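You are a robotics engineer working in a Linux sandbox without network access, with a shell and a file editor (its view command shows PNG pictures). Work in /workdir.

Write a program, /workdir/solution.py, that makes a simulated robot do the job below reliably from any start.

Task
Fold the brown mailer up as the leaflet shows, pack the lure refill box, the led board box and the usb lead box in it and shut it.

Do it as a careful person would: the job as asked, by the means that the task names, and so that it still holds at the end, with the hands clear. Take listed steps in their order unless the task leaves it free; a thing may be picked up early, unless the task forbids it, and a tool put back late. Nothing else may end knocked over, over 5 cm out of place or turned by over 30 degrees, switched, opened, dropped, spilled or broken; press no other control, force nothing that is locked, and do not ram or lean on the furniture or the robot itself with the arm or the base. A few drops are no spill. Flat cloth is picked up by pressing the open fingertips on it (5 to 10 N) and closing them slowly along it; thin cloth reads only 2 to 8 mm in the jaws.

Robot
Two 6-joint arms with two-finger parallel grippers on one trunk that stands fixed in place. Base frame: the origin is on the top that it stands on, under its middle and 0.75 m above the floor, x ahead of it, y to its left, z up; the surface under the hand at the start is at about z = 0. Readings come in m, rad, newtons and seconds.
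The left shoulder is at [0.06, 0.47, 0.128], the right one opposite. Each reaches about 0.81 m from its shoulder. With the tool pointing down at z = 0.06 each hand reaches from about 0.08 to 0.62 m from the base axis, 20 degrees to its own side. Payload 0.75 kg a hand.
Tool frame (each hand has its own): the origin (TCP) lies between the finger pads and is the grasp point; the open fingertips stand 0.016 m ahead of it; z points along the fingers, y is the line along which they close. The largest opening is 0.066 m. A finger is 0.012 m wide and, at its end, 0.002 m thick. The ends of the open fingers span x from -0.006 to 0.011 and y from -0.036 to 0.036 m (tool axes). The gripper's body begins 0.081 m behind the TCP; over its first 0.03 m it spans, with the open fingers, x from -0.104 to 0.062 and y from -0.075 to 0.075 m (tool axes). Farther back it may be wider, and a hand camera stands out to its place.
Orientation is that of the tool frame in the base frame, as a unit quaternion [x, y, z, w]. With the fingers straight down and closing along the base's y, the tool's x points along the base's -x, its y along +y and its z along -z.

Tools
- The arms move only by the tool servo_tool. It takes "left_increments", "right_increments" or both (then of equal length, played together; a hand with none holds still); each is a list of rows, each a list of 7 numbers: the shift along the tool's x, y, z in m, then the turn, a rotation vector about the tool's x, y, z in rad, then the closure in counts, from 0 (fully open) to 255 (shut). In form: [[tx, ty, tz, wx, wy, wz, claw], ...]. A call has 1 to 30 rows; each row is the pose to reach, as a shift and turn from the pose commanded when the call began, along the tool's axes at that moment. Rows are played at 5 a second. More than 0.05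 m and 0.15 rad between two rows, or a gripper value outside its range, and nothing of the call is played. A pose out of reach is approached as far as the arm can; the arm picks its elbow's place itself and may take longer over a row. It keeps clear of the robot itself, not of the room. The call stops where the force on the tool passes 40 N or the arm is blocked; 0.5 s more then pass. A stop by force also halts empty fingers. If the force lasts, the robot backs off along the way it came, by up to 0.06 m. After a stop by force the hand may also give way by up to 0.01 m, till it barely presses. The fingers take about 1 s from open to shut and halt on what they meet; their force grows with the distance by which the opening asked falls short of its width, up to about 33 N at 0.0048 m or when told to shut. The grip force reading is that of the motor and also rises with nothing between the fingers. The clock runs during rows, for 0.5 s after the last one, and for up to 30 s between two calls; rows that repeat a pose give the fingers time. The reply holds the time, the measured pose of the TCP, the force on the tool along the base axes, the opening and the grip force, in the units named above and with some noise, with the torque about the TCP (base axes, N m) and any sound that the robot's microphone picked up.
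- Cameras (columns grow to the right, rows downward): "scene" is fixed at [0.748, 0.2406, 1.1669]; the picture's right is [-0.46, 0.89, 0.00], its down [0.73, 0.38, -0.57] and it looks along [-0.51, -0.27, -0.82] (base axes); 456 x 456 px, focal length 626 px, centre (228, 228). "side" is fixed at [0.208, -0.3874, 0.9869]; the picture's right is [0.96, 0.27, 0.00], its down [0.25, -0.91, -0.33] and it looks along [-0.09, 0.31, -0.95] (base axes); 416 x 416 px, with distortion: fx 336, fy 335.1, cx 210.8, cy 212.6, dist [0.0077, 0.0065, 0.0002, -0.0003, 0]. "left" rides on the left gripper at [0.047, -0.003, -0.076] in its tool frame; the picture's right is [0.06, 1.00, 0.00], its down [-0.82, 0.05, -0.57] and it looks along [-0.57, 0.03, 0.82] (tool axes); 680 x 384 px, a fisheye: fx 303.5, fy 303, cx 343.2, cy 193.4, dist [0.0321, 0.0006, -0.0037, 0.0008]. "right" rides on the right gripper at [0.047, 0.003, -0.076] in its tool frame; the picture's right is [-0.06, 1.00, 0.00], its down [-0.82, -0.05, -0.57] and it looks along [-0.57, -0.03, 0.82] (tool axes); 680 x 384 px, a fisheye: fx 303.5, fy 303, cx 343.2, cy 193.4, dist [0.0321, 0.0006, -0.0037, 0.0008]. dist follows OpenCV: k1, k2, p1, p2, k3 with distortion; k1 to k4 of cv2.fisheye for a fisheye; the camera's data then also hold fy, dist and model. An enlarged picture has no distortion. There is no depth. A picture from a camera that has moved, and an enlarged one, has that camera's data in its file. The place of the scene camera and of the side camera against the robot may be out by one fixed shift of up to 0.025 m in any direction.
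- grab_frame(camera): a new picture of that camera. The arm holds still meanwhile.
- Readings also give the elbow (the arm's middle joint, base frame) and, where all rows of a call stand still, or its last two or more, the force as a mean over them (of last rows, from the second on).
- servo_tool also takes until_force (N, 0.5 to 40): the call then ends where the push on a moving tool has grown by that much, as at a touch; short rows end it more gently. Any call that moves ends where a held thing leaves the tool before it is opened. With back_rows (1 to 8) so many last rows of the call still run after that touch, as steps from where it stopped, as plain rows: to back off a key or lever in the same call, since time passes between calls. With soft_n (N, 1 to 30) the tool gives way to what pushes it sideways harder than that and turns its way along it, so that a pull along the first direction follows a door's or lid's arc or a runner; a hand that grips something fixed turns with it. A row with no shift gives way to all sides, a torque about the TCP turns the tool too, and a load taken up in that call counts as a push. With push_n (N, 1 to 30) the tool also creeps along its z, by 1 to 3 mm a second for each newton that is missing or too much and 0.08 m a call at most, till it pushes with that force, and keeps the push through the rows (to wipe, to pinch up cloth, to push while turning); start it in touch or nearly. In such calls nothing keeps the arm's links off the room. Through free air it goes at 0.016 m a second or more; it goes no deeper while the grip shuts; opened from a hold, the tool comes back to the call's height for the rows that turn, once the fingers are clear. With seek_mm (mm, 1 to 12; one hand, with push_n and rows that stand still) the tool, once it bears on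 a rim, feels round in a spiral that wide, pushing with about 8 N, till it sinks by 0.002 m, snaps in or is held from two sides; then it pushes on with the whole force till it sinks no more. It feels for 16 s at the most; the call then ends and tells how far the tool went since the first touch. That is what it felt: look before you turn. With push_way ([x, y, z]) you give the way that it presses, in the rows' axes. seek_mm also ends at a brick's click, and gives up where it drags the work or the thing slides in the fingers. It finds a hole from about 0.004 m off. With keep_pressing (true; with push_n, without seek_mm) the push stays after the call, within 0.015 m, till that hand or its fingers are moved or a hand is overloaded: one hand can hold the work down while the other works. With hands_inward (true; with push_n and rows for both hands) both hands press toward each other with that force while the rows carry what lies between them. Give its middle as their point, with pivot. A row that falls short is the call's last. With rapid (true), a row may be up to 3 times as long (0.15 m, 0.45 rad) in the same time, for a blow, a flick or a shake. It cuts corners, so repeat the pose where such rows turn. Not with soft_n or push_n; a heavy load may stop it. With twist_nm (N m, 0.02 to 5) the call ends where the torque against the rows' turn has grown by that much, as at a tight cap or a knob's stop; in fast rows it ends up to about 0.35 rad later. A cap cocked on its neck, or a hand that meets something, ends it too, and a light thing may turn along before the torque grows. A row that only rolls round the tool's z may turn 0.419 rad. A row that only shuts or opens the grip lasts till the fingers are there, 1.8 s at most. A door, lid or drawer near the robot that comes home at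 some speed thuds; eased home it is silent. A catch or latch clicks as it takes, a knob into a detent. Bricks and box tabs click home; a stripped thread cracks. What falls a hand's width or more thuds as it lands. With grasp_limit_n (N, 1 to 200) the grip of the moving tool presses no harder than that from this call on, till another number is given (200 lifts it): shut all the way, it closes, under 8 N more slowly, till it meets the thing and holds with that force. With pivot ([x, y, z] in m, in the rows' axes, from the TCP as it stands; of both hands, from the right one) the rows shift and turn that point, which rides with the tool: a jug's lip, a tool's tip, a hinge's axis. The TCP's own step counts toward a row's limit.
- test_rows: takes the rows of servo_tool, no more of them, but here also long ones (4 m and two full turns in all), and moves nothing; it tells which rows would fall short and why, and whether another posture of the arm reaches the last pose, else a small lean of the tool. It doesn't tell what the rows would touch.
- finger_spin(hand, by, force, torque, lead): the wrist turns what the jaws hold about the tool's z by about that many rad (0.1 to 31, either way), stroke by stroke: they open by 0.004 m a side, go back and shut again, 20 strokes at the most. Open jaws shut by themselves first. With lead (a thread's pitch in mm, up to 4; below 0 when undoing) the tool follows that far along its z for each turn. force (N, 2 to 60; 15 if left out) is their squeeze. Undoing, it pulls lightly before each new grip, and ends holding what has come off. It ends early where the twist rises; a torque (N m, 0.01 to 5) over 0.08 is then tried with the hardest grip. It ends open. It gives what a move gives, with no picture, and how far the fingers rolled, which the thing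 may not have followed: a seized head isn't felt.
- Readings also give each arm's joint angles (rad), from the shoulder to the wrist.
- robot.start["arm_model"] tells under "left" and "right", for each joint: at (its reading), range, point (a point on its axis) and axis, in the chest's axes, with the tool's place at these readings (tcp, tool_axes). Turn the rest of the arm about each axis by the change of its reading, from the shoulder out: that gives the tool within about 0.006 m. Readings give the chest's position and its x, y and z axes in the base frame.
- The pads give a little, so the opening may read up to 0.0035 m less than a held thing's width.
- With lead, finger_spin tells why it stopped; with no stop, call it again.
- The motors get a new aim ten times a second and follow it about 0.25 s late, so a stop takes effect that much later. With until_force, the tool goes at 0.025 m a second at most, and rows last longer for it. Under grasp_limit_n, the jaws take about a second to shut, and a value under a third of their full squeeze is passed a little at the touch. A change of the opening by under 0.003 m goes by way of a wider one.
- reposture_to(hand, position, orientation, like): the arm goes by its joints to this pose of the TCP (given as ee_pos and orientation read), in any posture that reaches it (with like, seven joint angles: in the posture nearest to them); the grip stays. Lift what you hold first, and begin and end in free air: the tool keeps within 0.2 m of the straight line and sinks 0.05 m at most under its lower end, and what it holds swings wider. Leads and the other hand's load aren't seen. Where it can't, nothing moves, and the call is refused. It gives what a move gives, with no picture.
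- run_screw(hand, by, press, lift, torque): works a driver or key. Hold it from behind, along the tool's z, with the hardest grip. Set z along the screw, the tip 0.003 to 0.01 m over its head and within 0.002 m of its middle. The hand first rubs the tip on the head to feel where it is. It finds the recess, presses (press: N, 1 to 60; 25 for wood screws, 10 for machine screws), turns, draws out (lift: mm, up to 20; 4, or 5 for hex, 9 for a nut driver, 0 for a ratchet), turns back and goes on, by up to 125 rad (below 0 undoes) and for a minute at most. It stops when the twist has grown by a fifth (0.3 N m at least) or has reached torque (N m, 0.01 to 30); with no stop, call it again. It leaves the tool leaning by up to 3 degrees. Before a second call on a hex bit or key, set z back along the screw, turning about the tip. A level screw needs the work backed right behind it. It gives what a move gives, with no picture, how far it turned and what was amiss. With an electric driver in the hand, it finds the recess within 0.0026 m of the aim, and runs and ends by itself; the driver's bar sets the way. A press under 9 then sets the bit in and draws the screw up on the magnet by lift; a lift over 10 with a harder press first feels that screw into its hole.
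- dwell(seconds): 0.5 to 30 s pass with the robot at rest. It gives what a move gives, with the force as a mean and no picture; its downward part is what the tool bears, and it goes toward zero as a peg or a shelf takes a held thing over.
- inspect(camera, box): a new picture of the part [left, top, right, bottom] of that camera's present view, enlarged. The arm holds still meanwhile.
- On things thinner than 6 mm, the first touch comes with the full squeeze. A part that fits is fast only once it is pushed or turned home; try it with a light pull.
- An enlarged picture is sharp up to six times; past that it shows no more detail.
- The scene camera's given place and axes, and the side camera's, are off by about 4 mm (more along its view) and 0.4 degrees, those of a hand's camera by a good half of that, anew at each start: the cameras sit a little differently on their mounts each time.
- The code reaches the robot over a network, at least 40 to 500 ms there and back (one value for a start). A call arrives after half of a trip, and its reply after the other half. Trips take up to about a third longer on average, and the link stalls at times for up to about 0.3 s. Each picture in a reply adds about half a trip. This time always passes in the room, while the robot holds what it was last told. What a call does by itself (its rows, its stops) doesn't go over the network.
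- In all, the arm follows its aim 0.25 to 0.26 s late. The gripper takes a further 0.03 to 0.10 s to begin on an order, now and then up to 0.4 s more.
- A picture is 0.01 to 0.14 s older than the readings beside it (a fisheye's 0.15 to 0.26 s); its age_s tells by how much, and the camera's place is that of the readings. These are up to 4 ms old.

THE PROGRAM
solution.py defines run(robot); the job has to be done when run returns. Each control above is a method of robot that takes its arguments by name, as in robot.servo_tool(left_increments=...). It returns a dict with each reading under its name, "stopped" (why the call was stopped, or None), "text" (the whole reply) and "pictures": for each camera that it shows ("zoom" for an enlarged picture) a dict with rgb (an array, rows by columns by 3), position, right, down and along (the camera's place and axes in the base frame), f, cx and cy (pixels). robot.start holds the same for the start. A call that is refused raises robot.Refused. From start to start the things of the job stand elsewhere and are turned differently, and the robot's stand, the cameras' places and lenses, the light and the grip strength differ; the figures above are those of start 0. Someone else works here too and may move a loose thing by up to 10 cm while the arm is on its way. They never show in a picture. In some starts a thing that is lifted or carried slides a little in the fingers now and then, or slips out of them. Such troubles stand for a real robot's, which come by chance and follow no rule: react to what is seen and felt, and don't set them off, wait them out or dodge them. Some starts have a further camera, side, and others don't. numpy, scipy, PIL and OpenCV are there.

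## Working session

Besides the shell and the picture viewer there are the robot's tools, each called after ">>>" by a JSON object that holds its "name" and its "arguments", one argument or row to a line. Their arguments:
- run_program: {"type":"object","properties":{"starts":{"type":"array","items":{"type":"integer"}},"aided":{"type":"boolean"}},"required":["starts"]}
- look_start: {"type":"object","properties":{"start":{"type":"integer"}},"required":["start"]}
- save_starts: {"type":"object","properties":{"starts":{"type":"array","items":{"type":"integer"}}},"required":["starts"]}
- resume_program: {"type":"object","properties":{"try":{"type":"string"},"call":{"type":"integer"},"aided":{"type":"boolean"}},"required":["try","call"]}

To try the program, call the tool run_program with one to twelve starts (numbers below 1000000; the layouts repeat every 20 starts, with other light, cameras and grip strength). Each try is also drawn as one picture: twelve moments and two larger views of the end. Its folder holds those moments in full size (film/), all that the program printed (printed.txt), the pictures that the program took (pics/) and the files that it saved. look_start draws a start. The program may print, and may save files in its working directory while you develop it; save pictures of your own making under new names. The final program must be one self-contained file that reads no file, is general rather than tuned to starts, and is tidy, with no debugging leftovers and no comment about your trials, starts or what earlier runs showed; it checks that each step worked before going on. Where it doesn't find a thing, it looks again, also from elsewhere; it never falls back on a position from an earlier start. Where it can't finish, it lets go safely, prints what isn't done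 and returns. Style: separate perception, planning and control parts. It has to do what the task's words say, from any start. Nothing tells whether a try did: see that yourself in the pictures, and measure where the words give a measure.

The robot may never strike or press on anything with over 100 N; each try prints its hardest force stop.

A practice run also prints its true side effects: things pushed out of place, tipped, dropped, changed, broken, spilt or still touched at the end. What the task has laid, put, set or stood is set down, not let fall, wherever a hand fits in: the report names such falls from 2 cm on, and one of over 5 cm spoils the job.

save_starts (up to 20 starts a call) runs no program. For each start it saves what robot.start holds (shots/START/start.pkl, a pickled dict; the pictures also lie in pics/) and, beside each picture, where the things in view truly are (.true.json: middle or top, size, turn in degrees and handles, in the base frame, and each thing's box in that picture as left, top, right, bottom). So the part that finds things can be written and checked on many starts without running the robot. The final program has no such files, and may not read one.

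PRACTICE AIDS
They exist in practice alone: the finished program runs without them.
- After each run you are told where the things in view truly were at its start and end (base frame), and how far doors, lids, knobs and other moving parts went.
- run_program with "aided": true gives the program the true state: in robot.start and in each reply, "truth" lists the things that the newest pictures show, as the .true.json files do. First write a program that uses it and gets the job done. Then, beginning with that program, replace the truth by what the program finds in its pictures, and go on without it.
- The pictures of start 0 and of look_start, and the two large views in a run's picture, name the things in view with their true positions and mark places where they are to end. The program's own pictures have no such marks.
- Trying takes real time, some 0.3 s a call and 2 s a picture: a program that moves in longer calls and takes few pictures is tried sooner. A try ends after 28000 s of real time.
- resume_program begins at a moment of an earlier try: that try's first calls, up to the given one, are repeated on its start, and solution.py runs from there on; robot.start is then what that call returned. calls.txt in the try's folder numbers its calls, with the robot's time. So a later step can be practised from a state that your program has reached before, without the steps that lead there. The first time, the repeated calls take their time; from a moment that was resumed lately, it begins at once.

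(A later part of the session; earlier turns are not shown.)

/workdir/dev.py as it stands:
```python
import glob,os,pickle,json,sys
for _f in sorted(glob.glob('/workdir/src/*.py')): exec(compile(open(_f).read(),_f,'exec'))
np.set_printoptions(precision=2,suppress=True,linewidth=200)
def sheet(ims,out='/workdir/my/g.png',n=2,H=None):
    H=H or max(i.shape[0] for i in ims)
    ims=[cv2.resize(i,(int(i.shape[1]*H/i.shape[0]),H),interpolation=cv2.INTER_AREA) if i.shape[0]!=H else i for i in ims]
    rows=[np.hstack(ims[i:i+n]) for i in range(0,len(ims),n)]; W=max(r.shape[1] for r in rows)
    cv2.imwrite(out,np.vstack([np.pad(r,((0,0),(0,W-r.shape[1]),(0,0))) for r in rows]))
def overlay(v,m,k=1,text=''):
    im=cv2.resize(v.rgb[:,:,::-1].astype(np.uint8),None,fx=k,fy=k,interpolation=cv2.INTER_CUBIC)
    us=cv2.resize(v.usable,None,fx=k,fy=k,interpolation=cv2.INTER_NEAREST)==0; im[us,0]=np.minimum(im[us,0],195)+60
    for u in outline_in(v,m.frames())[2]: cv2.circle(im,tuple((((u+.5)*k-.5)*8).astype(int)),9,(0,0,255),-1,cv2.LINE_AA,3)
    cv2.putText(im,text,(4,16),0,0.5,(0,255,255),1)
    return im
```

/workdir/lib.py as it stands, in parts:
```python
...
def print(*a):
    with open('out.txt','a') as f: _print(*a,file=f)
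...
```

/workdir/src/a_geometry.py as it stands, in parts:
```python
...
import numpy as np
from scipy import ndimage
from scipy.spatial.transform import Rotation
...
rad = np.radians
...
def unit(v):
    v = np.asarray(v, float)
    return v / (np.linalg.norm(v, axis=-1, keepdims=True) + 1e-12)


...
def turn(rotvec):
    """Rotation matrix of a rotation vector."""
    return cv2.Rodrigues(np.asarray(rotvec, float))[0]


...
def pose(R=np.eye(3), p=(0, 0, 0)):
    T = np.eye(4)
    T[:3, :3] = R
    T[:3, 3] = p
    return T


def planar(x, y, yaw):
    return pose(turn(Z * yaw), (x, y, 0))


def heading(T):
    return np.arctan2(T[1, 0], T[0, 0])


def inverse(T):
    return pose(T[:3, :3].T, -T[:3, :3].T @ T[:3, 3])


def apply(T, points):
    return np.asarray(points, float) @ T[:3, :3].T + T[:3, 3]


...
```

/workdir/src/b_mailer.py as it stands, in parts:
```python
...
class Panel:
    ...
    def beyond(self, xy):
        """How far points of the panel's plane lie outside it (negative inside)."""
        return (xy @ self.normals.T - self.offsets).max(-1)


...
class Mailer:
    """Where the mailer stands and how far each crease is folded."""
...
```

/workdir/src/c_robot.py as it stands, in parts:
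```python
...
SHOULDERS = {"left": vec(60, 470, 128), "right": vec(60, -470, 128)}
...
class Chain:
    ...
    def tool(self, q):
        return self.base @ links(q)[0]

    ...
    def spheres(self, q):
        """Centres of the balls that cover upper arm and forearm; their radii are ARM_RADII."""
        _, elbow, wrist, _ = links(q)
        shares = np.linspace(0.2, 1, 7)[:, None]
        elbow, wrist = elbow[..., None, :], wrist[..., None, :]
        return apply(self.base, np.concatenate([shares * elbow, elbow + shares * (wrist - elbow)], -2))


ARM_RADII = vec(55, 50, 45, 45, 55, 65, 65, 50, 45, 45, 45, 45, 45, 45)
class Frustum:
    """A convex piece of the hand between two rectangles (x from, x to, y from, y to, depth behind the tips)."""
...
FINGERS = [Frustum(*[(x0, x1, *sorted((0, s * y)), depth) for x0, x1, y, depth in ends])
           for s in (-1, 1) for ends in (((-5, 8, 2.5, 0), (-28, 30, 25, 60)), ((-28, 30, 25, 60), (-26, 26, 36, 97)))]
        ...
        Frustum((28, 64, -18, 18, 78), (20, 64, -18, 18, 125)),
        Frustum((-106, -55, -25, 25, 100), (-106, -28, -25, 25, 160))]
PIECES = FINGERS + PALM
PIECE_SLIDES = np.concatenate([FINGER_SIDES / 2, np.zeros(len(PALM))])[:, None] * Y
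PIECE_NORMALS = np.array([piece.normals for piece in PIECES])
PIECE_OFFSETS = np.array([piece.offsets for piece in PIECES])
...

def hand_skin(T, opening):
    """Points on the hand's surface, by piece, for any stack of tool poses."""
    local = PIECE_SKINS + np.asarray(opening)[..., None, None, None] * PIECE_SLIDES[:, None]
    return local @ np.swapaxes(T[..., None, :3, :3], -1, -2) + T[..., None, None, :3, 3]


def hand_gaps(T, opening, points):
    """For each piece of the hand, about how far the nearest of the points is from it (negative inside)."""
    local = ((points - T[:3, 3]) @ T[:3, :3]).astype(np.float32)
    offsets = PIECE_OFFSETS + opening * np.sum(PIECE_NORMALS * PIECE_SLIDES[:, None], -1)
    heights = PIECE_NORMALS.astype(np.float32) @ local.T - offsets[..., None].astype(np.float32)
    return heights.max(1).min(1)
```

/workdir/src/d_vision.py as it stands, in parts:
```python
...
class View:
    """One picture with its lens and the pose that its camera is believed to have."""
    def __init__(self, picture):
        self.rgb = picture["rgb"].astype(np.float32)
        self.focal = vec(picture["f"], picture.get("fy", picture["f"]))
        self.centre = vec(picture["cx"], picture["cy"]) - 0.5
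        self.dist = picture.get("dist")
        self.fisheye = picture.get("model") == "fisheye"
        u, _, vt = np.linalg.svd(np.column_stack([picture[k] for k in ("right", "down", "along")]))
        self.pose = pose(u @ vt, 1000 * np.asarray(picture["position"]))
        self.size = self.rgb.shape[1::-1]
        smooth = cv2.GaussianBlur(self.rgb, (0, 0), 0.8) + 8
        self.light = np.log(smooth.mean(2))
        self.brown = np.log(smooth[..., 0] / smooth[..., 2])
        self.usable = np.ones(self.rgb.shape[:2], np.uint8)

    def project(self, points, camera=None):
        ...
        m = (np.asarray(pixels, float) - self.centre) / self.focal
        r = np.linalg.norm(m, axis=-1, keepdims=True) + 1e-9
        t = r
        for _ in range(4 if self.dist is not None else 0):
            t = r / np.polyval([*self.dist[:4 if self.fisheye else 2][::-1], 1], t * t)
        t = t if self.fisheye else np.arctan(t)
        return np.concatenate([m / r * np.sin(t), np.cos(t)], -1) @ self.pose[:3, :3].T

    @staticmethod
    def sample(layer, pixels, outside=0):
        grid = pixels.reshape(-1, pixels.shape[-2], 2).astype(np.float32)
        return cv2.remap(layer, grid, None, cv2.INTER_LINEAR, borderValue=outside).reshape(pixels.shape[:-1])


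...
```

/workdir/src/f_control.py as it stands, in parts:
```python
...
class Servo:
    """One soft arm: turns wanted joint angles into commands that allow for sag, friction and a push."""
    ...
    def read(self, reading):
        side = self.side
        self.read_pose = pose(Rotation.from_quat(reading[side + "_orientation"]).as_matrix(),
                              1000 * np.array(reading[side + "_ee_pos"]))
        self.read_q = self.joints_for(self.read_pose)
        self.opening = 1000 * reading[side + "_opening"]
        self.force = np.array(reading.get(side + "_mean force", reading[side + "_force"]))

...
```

View /workdir/my/g.png

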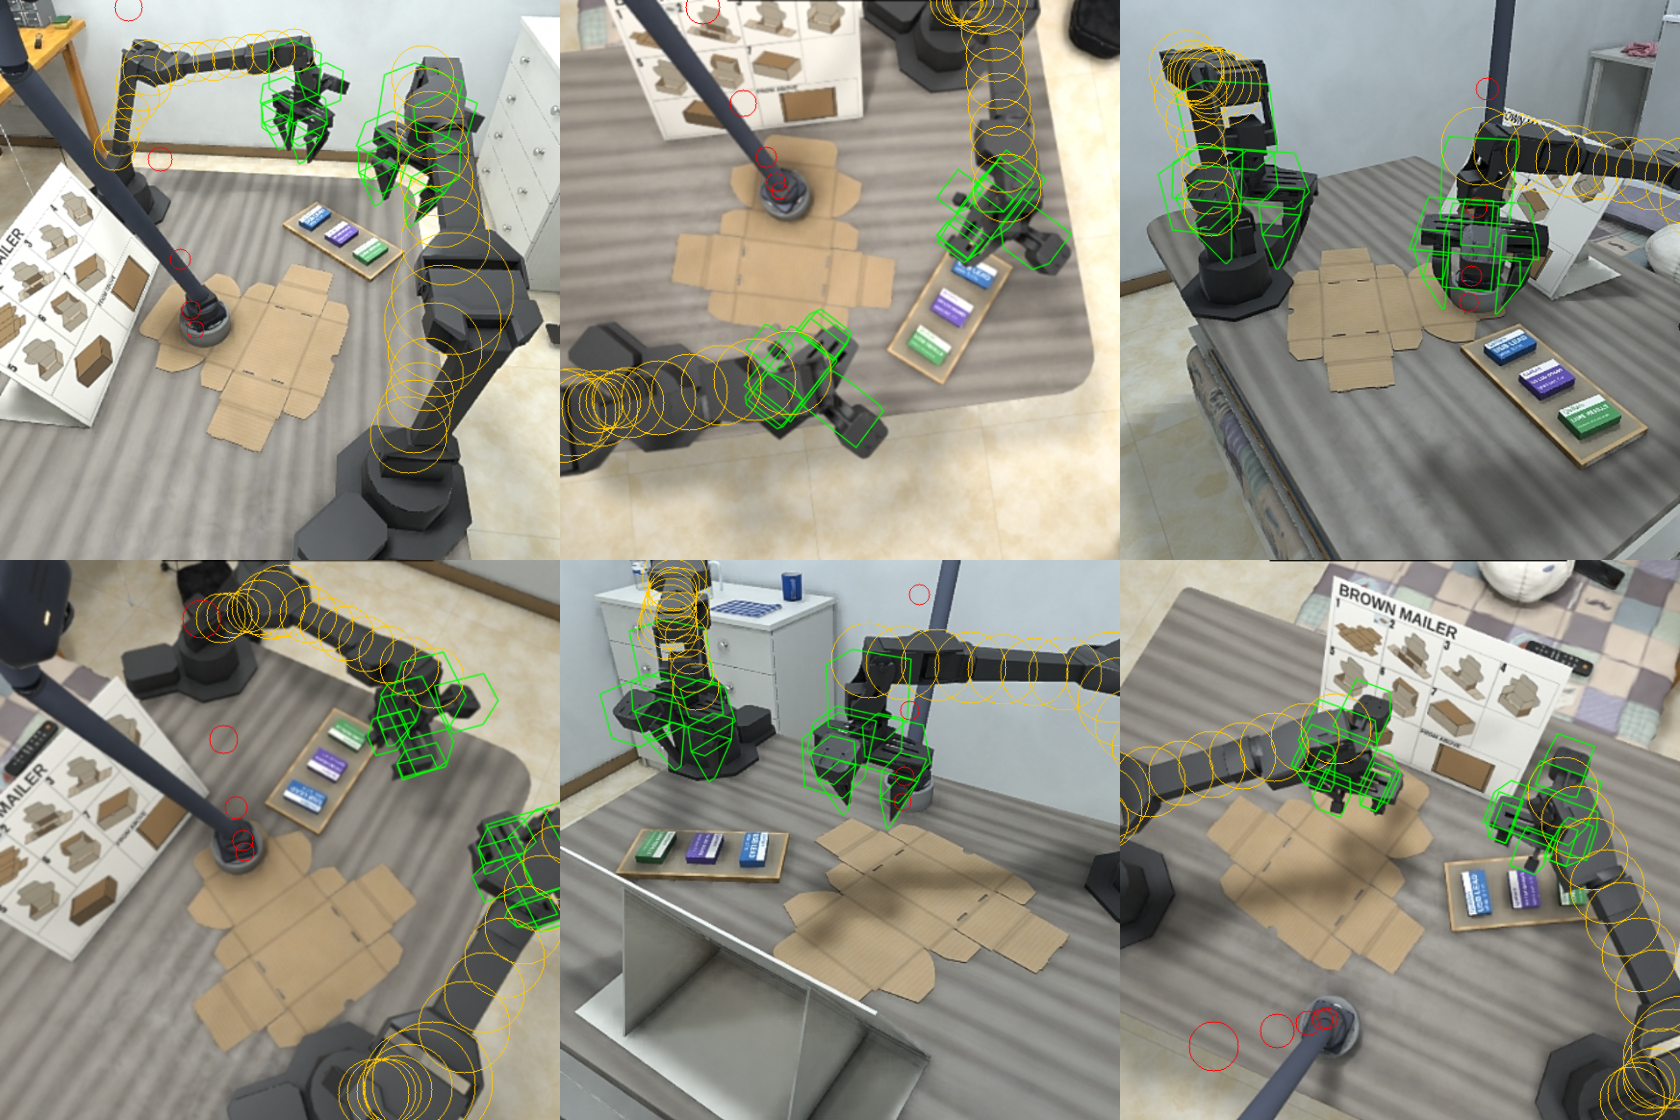

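```bash
cd /workdir; cat > t1.py <<'E'
from dev import *
from scipy.optimize import minimize
V=[View(pickle.load(open(f'shots/{s}/start.pkl','rb'))['pictures'][c]) for s in range(20) for c in('scene','side')]
for v in V: v.bl=cv2.GaussianBlur(np.clip(-v.brown,-0.05,0.3),(0,0),3)
for z in (100,150,200,300,400,500,600,700):
    g=np.stack([*np.meshgrid(np.arange(-250,50,2.),np.arange(-60,60,2.),indexing='ij'),np.full((150,60),z)],-1)
    S=sum(v.sample(v.bl,v.project(g)) for v in V); print(z,g.reshape(-1,3)[S.argmax()],S.max())
for s in range(20):
  for c in('scene','side','left','right'):
    T=json.load(open(f'shots/{s}/pics/000_{c}.true.json')); T=T if isinstance(T,list) else T['things']
    L=[t for t in T if 'leaf' in t['name']]
    if L: print(s,L[0]); break
E
python3 t1.py | cut -c1-200
```

```text
100 [ -6.  -2. 100.] 5.324979
150 [-18.  -2. 150.] 5.4517303
200 [-36.  -4. 200.] 5.4761896
300 [-70.  -2. 300.] 5.74119
400 [-104.   -2.  400.] 5.699841
500 [-132.   -6.  500.] 4.5576396
600 [-146.  -36.  600.] 2.0875618
700 [-132.  -28.  700.] 1.8526772
3 {'name': 'mailer leaflet', 'centre': [0.539, 0.024, 0.133], 'size': [0.42, 0.193, 0.265], 'yaw': -95.0, 'tilt': 0, 'foot_top_z': [0.0, 0.265], 'box': [243, 9, 428, 221]}
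9 {'name': 'mailer leaflet', 'centre': [0.585, 0.086, 0.133], 'size': [0.42, 0.193, 0.265], 'yaw': -96.0, 'tilt': 0, 'foot_top_z': [0.0, 0.265], 'box': [0, 86, 180, 290]}
17 {'name': 'mailer leaflet', 'centre': [0.58, 0.014, 0.133], 'size': [0.42, 0.193, 0.265], 'yaw': -86.0, 'tilt': 0, 'foot_top_z': [0.0, 0.265], 'box': [0, 40, 152, 252]}
19 {'name': 'mailer leaflet', 'centre': [0.581, 0.045, 0.133], 'size': [0.42, 0.193, 0.265], 'yaw': -96.0, 'tilt': 0, 'foot_top_z': [0.0, 0.265], 'box': [340, 49, 456, 271]}
```

```bash
cd /workdir; python3 - <<'E'
s=open('src/c_robot.py').read()
s=s.replace("Frustum((-106, -55, -25, 25, 100), (-106, -28, -25, 25, 160))]","Frustum((-108, -55, -25, 25, 102), (-116, -28, -25, 25, 160))]")
s=s.replace('''def hand_skin(T, opening):''','''POLE_LOW, POLE_HIGH, POLE_RADIUS, FOOT_RADIUS = vec(0, 0, 95), vec(-240, 0, 800), 20.0, 47.0
BASE_RADIUS, PLATE_RADIUS = 72.0, 108.0


def piece_offsets(opening):
    return PIECE_OFFSETS + opening * np.sum(PIECE_NORMALS * PIECE_SLIDES[:, None], -1)


def hand_skin(T, opening):''')
s=s.replace('''    offsets = PIECE_OFFSETS + opening * np.sum(PIECE_NORMALS * PIECE_SLIDES[:, None], -1)
    heights = PIECE_NORMALS.astype(np.float32) @ local.T - offsets[..., None].astype(np.float32)
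''','''    heights = PIECE_NORMALS.astype(np.float32) @ local.T - piece_offsets(opening)[..., None].astype(np.float32)
''')
open('src/c_robot.py','w').write(s)
s=open('src/d_vision.py').read()
s=s.replace('''        self.usable = np.ones(self.rgb.shape[:2], np.uint8)
''','''        self.green = np.log(smooth[..., 1] / np.sqrt(smooth[..., 0] * smooth[..., 2]))
        self.usable = cv2.erode((smooth.max(2) > 22).astype(np.uint8), np.ones((5, 5)))
''')
s=s.replace('''    @staticmethod
    def sample(''','''    def hide_robot(self, arms, own=None, border=4):
        """Mark what the robot covers. arms holds a chain, joint angles and opening for each arm."""
        columns, rows = (np.arange(0, n, 4) + 1.5 for n in self.size)
        rays, eye = self.rays(np.stack(np.meshgrid(columns, rows), -1)), self.pose[:3, 3]
        covered = np.zeros(rays.shape[:2], bool)
        balls = [(POLE_LOW + share * (POLE_HIGH - POLE_LOW), POLE_RADIUS + 5) for share in np.linspace(0, 1, 36)]
        balls += [(25 * Z, FOOT_RADIUS + 6), (60 * Z, FOOT_RADIUS), (POLE_HIGH, 110)]
        for chain, q, opening in arms:
            balls += [(SHOULDERS[chain.side] * vec(1, 1, 0.6), BASE_RADIUS + 15)]
            balls += list(zip(chain.spheres(q), ARM_RADII)) * (chain.side != own)
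            T = chain.tool(q)
            pieces = slice(0, len(FINGERS) + 1 if chain.side == own else None)
            for normals, offsets in zip(PIECE_NORMALS[pieces] @ T[:3, :3].T, piece_offsets(opening)):
                slope = rays @ normals.T
                t = (offsets - normals @ (eye - T[:3, 3])) / (slope + 1e-12)
                covered |= np.where(slope < 0, t, 0).max(-1).clip(0) < np.where(slope > 0, t, np.inf).min(-1)
        for centre, radius in balls:
            reach = np.linalg.norm(centre - eye)
            covered |= rays @ (centre - eye) > np.sqrt(max(reach ** 2 - radius ** 2, 0))
        covered = cv2.resize(covered.astype(np.uint8), self.size, interpolation=cv2.INTER_NEAREST)
        self.usable &= 1 - cv2.dilate(covered, np.ones((2 * border + 1,) * 2))

    @staticmethod
    def sample(''')
s+='''

# ---- The things on the table, found by laying their shapes over what the views show ----

CELL = 8.0
GRID = np.stack(np.meshgrid(np.arange(-704, 900, CELL), np.arange(-800, 801, CELL), indexing="ij"), -1)
STENCIL = np.stack(np.meshgrid(*[np.arange(-40, 41) * CELL] * 2, indexing="ij"), -1)
BOARD_SIZE, LEAFLET_SIZE = vec(130, 280, 12), vec(420, 193, 265)


def ramp(values, zero, one):
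    return np.clip((values - zero) / (one - zero), 0, 1)


def on_grid(view, layer, height):
    """A layer of the view as it falls on the level plane at this height, and where it can be trusted."""
    points = np.dstack([GRID, np.full(GRID.shape[:2], height)])
    pixels = view.project(points)
    steep = unit(view.pose[:3, 3] - points)[..., 2] > 0.3
    ahead = unit(points - view.pose[:3, 3]) @ view.pose[:3, 2] > 0.3
    return view.sample(layer, pixels), view.sample(view.usable, pixels) * steep * ahead


def shades(view):
    """How much each pixel looks like card, white paper, a printed box and the bare table, from 0 to 1."""
    near = (np.abs(GRID[..., 0] - 150) < 280) & (np.abs(GRID[..., 1]) < 420)
    (brown, seen), (light, _), (green, _) = (on_grid(view, layer, 0) for layer in (view.brown, view.light, view.green))
    seen = (seen > 0) & near
    if seen.sum() < 200:
        return dict.fromkeys(("card", "white", "print", "table"), np.zeros_like(view.brown))
    seen &= np.abs(brown - np.percentile(brown[seen], 25)) < 0.06
    brown, green = view.brown - np.median(brown[seen]), view.green - np.median(green[seen])
    light = view.light - np.median(light[seen])
    white = ramp(light, 0.2, 0.35) * ramp(np.abs(brown), 0.17, 0.1)
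    return {"card": ramp(brown, 0.15, 0.3) * ramp(np.abs(green), 0.2, 0.12),
            "white": white,
            "print": np.maximum(ramp(np.hypot(np.minimum(brown, 0), 2 * green), 0.2, 0.4), white),
            "table": ramp(np.hypot(brown, 2 * green), 0.14, 0.07) * ramp(light, 0.35, 0.22)}


def evidence(views, shade, height):
    """From -1 to 1 for each cell at this height: whether the views show the shade there."""
    total, count = 0, 0
    for view in views:
        values, seen = on_grid(view, view.shades[shade], height)
        total, count = total + (2 * values - 1) * seen, count + seen
    return (total / np.maximum(count, 1.5)).astype(np.float32)


def best_place(layers, turns=2 * np.pi):
    """Where stencils match their evidence best; each layer is (evidence, weight of a point in the thing's frame)."""
    best = (-np.inf, None)
    for yaw in np.arange(0, turns, rad(3)):
        local = STENCIL @ turn(Z * yaw)[:2, :2]
        stencils = [weight(local).astype(np.float32) for _, weight in layers]
        score = sum(cv2.filter2D(layer, -1, stencil, borderType=cv2.BORDER_CONSTANT)
                    for (layer, _), stencil in zip(layers, stencils)) / sum(np.abs(s).sum() for s in stencils)
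        cell = np.unravel_index(score.argmax(), score.shape)
        best = max(best, (score[cell], planar(*GRID[cell], yaw)), key=lambda found: found[0])
    return best


def beyond_blank(xy):
    return np.min([panel.beyond(xy) for panel in PANELS.values()], 0)


def beyond_box(points, half):
    return (np.abs(points) - half).max(-1)


def band(distance, low, high):
    return 1.0 * ((distance > low) & (distance <= high))


def find_blank(views):
    def stencil(xy):
        distance = beyond_blank(xy)
        return band(distance, -99, 0) - 1.5 * band(distance, 3, 24)

    return best_place([(evidence(views, "card", CARD), stencil)])


def find_board(views, mailer):
    off_blank = beyond_blank(apply(inverse(mailer.place), np.dstack([GRID, 0 * GRID[..., 0]]))[..., :2]) > 8
    half = BOARD_SIZE[:2] / 2
    printed = (evidence(views, "print", 28) + 0.4) * off_blank.astype(np.float32)
    bare = evidence(views, "table", 6) * off_blank.astype(np.float32)
    return best_place([
        (evidence(views, "card", 12) * off_blank.astype(np.float32), lambda xy: 1.5 * band(beyond_box(xy, half), -10, 0)),
        (printed, lambda xy: band(beyond_box(xy, half), -99, -24)),
        (bare, lambda xy: band(beyond_box(xy, half), 6, 22) - 0.5 * band(beyond_box(xy, half), -99, 0))], np.pi)


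def find_leaflet(views):
    width, depth, height = LEAFLET_SIZE

    def face(z):
        def stencil(xy):
            strip = np.abs(xy[..., 1] - depth * (z / height - 0.5)) < 12
            return strip * (band(np.abs(xy[..., 0]), -1, width / 2) - 2 * band(np.abs(xy[..., 0]), width / 2 + 8, width / 2 + 40))
        return evidence(views, "white", z), stencil

    def foreground(xy):
        return band(xy[..., 1], -depth / 2 - 48, -depth / 2 - 6) * (np.abs(xy[..., 0]) < width / 2)

    return best_place([*map(face, (16, 50, 110, 170, 240)), (-evidence(views, "white", 0), foreground),
                       (evidence(views, "table", 0), foreground)])
'''
open('src/d_vision.py','w').write(s)
E
cat >> dev.py <<'E'
def truth_of(s):
    D={}
    for c in('scene','side','left','right'):
        T=json.load(open(f'/workdir/shots/{s}/pics/000_{c}.true.json'))
        for t in (T if isinstance(T,list) else T['things']): D[t['name']]=t
    return D
def tpose(t): return planar(1000*t['centre'][0],1000*t['centre'][1],rad(t['yaw']))
def xyt(T): return vec(T[0,3],T[1,3],np.degrees(heading(T))).round(1)
def wire(im,v,T,pts,col,k=1):
    P=apply(T,pts); P=np.concatenate([np.linspace(a,b,8) for a,b in zip(P,np.roll(P,-1,0))])
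    cv2.polylines(im,[(((v.project(P)+.5)*k-.5)*8).clip(-2e4,2e4).astype(np.int32)],True,col,1,cv2.LINE_AA,3)
E
cat > t1.py <<'E'
from dev import *
import time
ims=[]
for s in range(20):
    st=pickle.load(open(f'shots/{s}/start.pkl','rb')); tr=truth_of(s); arms=[Servo(h,st) for h in SHOULDERS]; V=[]
    for c in('scene','side'):
        v=View(st['pictures'][c]); v.hide_robot([(a.chain,a.q,a.opening) for a in arms]); v.shades=shades(v); V.append(v)
    line=str(s); t=time.time()
    for VV in (V[:1],V):
        a,B=find_blank(VV); b,Bo=find_board(VV,Mailer(B)); c,L=find_leaflet(VV)
        e=xyt(inverse(tpose(tr['brown mailer']))@B); f=xyt(inverse(tpose(tr['spares board']))@Bo); f[2]=(f[2]+90)%180-90
        line+=f' | {a:.2f} {e.round()} {b:.2f} {f.round()} {c:.2f} {xyt(L).round()}'
    print(line,round(time.time()-t,1))
    im=V[0].rgb[:,:,::-1].astype(np.uint8).copy(); im[V[0].usable==0]//=2
    wire(im,V[0],L,[(-210,-96,0),(210,-96,0),(210,96,265),(-210,96,265)],(0,0,255)); ims.append(im)
sheet(ims,n=5,H=300)
E
python3 t1.py | tr -s ' '
```

```text
Still running in the background as job /tmp/bash_jobs.1000/a0bedfe4060f (pid 2325).
```

View /workdir/my/g.png

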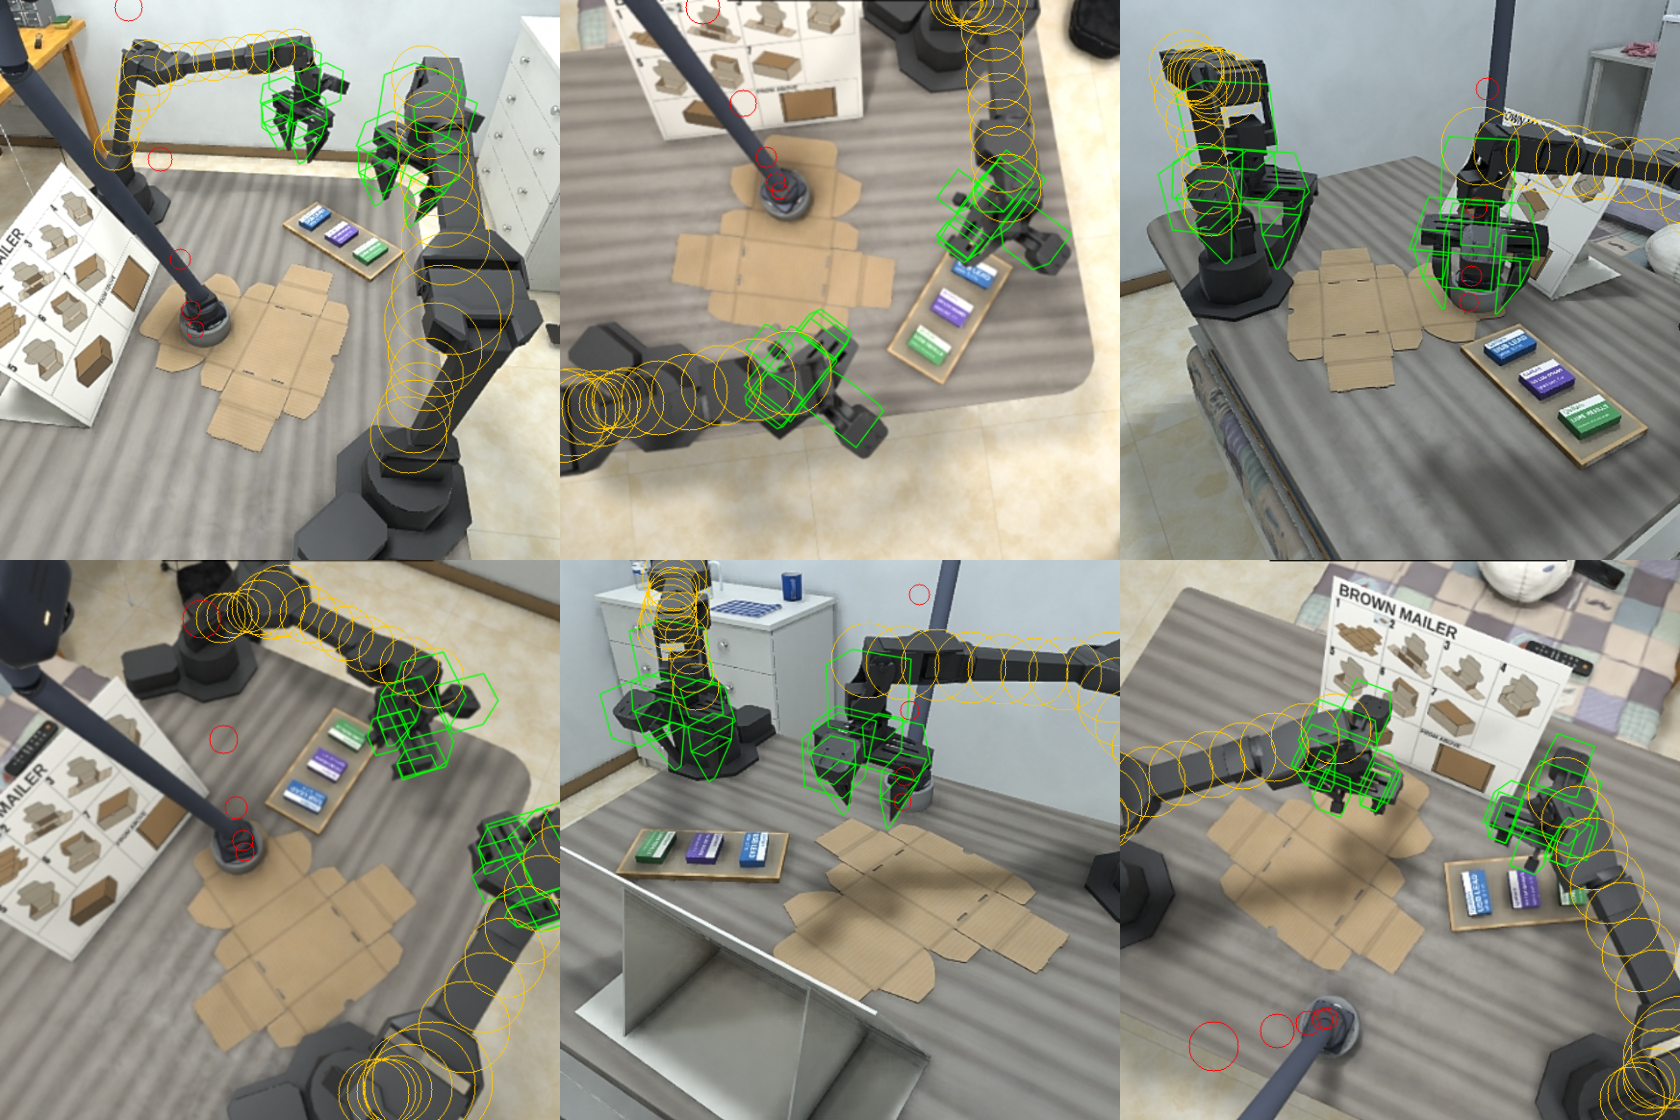

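```bash
kill -- -$(cat /tmp/bash_jobs.1000/a0bedfe4060f/pid); cd /workdir; cat > t4.py <<'E'
from dev import *
import time
st=pickle.load(open(f'shots/8/start.pkl','rb')); v=View(st['pictures']['side']); t=time.time(); v.shades=shades(v); print(time.time()-t)
e=evidence([v],'card',3); k=np.ones((81,81),np.float32)
t=time.time(); cv2.filter2D(e,-1,k,borderType=0); print('f',time.time()-t,cv2.getNumThreads())
t=time.time(); beyond_blank(STENCIL); print('b',time.time()-t)
E
timeout 100 python3 t4.py; env | grep -i thread; nproc; cat /tmp/bash_jobs.1000/a0bedfe4060f/stdout
```

```text
0.04430580139160156
f 0.013992071151733398 2
b 0.011095046997070312
2
```

```bash
cd /workdir; python3 - <<'E'
s=open('src/d_vision.py').read()
a=s.index("    best = (-np.inf, None)\n    for yaw in np.arange(0, turns"); b=s.index("def beyond_blank")
s=s[:a]+'''    shape, middle = (256, 256), len(STENCIL) // 2
    spectra = fft.rfft2(np.array([layer for layer, _ in layers]), shape)
    stencils = np.array([weight(STENCIL) for _, weight in layers], np.float32)
    stencils /= np.abs(stencils).sum()
    best = (-np.inf, None)
    for degrees in range(0, turns, 3):
        M = cv2.getRotationMatrix2D((middle, middle), degrees, 1)
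        turned = np.array([cv2.warpAffine(stencil, M, stencil.shape) for stencil in stencils])
        score = fft.irfft2(np.sum(spectra * np.conj(fft.rfft2(turned, shape)), 0), shape)
        score = np.roll(score, (middle, middle), (0, 1))[:GRID.shape[0], :GRID.shape[1]]
        cell = np.unravel_index(score.argmax(), score.shape)
        best = max(best, (score[cell], planar(*GRID[cell], rad(degrees))), key=lambda found: found[0])
    return best


'''+s[b:]
s=s.replace("turns=2 * np.pi","turns=360").replace("-99, 0))], np.pi)","-99, 0))], 180)")
open('src/d_vision.py','w').write(s)
s=open('src/a_geometry.py').read().replace("from scipy import ndimage","from scipy import fft, ndimage, optimize")
open('src/a_geometry.py','w').write(s)
E
timeout 500 python3 t1.py | tr -s ' '
```

```text
0 | 0.29 [-7. 1. 0.] 0.16 [250. 437. -17.] 0.24 [-520. -88. 9.] | 0.51 [-7. 1. 0.] 0.34 [-139. -415. 67.] 0.39 [-272. 24. 57.] 3.7
1 | 0.40 [ 12. -21. -1.] 0.26 [ 16. -15. 0.] 0.28 [496. 440. -48.] | 0.62 [ 16. -14. -1.] 0.34 [16. -7. 0.] 0.37 [592. 368. -45.] 3.6
2 | 0.39 [ -8. -16. 1.] 0.35 [ 188. -387. -24.] 0.33 [ 728. -120. -36.] | 0.69 [-13. -10. 1.] 0.31 [19. 5. 0.] 0.46 [600. 64. -78.] 3.7
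3 | 0.40 [ -8. -12. -0.] 0.29 [-9. -9. 1.] 0.30 [ 512. 112. -105.] | 0.65 [-13. -2. -0.] 0.35 [-9. -9. 4.] 0.46 [488. 40. -93.] 2.7
4 | 0.49 [-6. -9. 2.] 0.30 [ -20. -506. -40.] 0.35 [640. -80. -90.] | 0.64 [-6. -9. 2.] 0.36 [11. -9. -1.] 0.37 [632. 96. -90.] 2.7
5 | 0.42 [13. -5. 1.] 0.21 [-101. 476. -62.] 0.24 [-288. 64. 51.] | 0.64 [13. -5. 1.] 0.27 [ -70. -347. 55.] 0.43 [552. 416. -45.] 2.7
6 | 0.38 [ 20. -36. -1.] 0.33 [-13. 38. 0.] 0.25 [176. 456. 0.] | 0.53 [ 4. -28. -1.] 0.28 [ 180. -336. 36.] 0.35 [-328. 0. -15.] 2.6
7 | 0.38 [-11. 20. -2.] 0.36 [-499. 397. -5.] 0.29 [-280. 136. 162.] | 0.63 [-14. 12. -2.] 0.37 [16. 2. 1.] 0.33 [-232. 64. 42.] 3.6
8 | 0.48 [ 5. -13. 1.] 0.35 [ 190. -434. -68.] 0.36 [ 400. -664. 180.] | 0.75 [ 12. -11. 1.] 0.35 [316. 96. 1.] 0.47 [592. -40. -90.] 3.7
9 | 0.50 [-20. -5. 1.] 0.30 [400. 132. 49.] 0.36 [608. -56. -30.] | 0.74 [-20. -5. -2.] 0.34 [322. 976. 76.] 0.44 [600. -48. -30.] 3.7
10 | 0.41 [ -5. -13. -1.] 0.31 [ 4. -12. -1.] 0.35 [416. 392. -42.] | 0.57 [ -5. -13. -1.] 0.33 [ 4. -12. -1.] 0.42 [-248. 32. 48.] 3.7
11 | 0.54 [ -9. -16. -0.] 0.26 [ 7. 10. 0.] 0.28 [ 704. 240. -138.] | 0.79 [ -9. -16. -0.] 0.35 [13. 4. 0.] 0.44 [616. 32. -99.] 3.8
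12 | 0.38 [-4. -7. 1.] 0.32 [-111. -663. -37.] 0.37 [ 664. -136. -30.] | 0.63 [-8. 0. 1.] 0.34 [-375. -88. -10.] 0.49 [592. 40. -90.] 3.8
13 | 0.36 [-14. -7. 0.] 0.37 [383. 373. 55.] 0.37 [-272. 16. 48.] | 0.59 [-14. -7. 0.] 0.34 [383. 373. 55.] 0.53 [-272. 24. 48.] 3.4
14 | 0.46 [-1. -8. -1.] 0.27 [1. 6. 0.] 0.29 [-232. 184. 90.] | 0.67 [ 6. -6. -1.] 0.32 [738. 502. -27.] 0.33 [-224. 168. 90.] 2.8
15 | 0.33 [-2. 16. -1.] 0.30 [-381. 60. -85.] 0.28 [-152. 160. 48.] | 0.64 [ 6. 14. -1.] 0.36 [-294. 329. -43.] 0.48 [-152. 152. 48.] 2.6
16 | 0.51 [-4. -7. -1.] 0.32 [-42. 316. -37.] 0.35 [ 656. -240. -39.] | 0.77 [-11. -5. -1.] 0.34 [-8. -7. -1.] 0.46 [536. -32. -87.] 2.7
17 | 0.38 [ 8. 16. -0.] 0.35 [-119. -418. 77.] 0.38 [-216. -232. 90.] | 0.65 [ 8. 16. -0.] 0.31 [ 5. 13. -1.] 0.49 [-216. -232. 90.] 2.6Traceback (most recent call last):
  File "/workdir/t1.py", line 11, in <module>
    e=xyt(inverse(tpose(tr['brown mailer']))@B); f=xyt(inverse(tpose(tr['spares board']))@Bo); f[2]=(f[2]+90)%180-90
                                                                     ~~^^^^^^^^^^^^^^^^
KeyError: 'spares board'
```

```bash
cd /workdir
cat > t4.py <<'E'
from dev import *
ims=[]
for s in (0,5,8,14):
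    st=pickle.load(open(f'shots/{s}/start.pkl','rb')); arms=[Servo(h,st) for h in SHOULDERS]
    for c in('scene','side'):
        v=View(st['pictures'][c]); v.hide_robot([(a.chain,a.q,a.opening) for a in arms]); S=shades(v)
        im=np.dstack([S['white']*255+S['table']*70,S['print']*255+S['table']*70,S['card']*255+S['table']*70]).clip(0,255).astype(np.uint8); im[v.usable==0]=(90,0,0)
        ims+=[v.rgb[:,:,::-1].astype(np.uint8),im]
sheet(ims,n=4,H=330)
E
timeout 100 python3 t4.py
```

```text
(no output)
```

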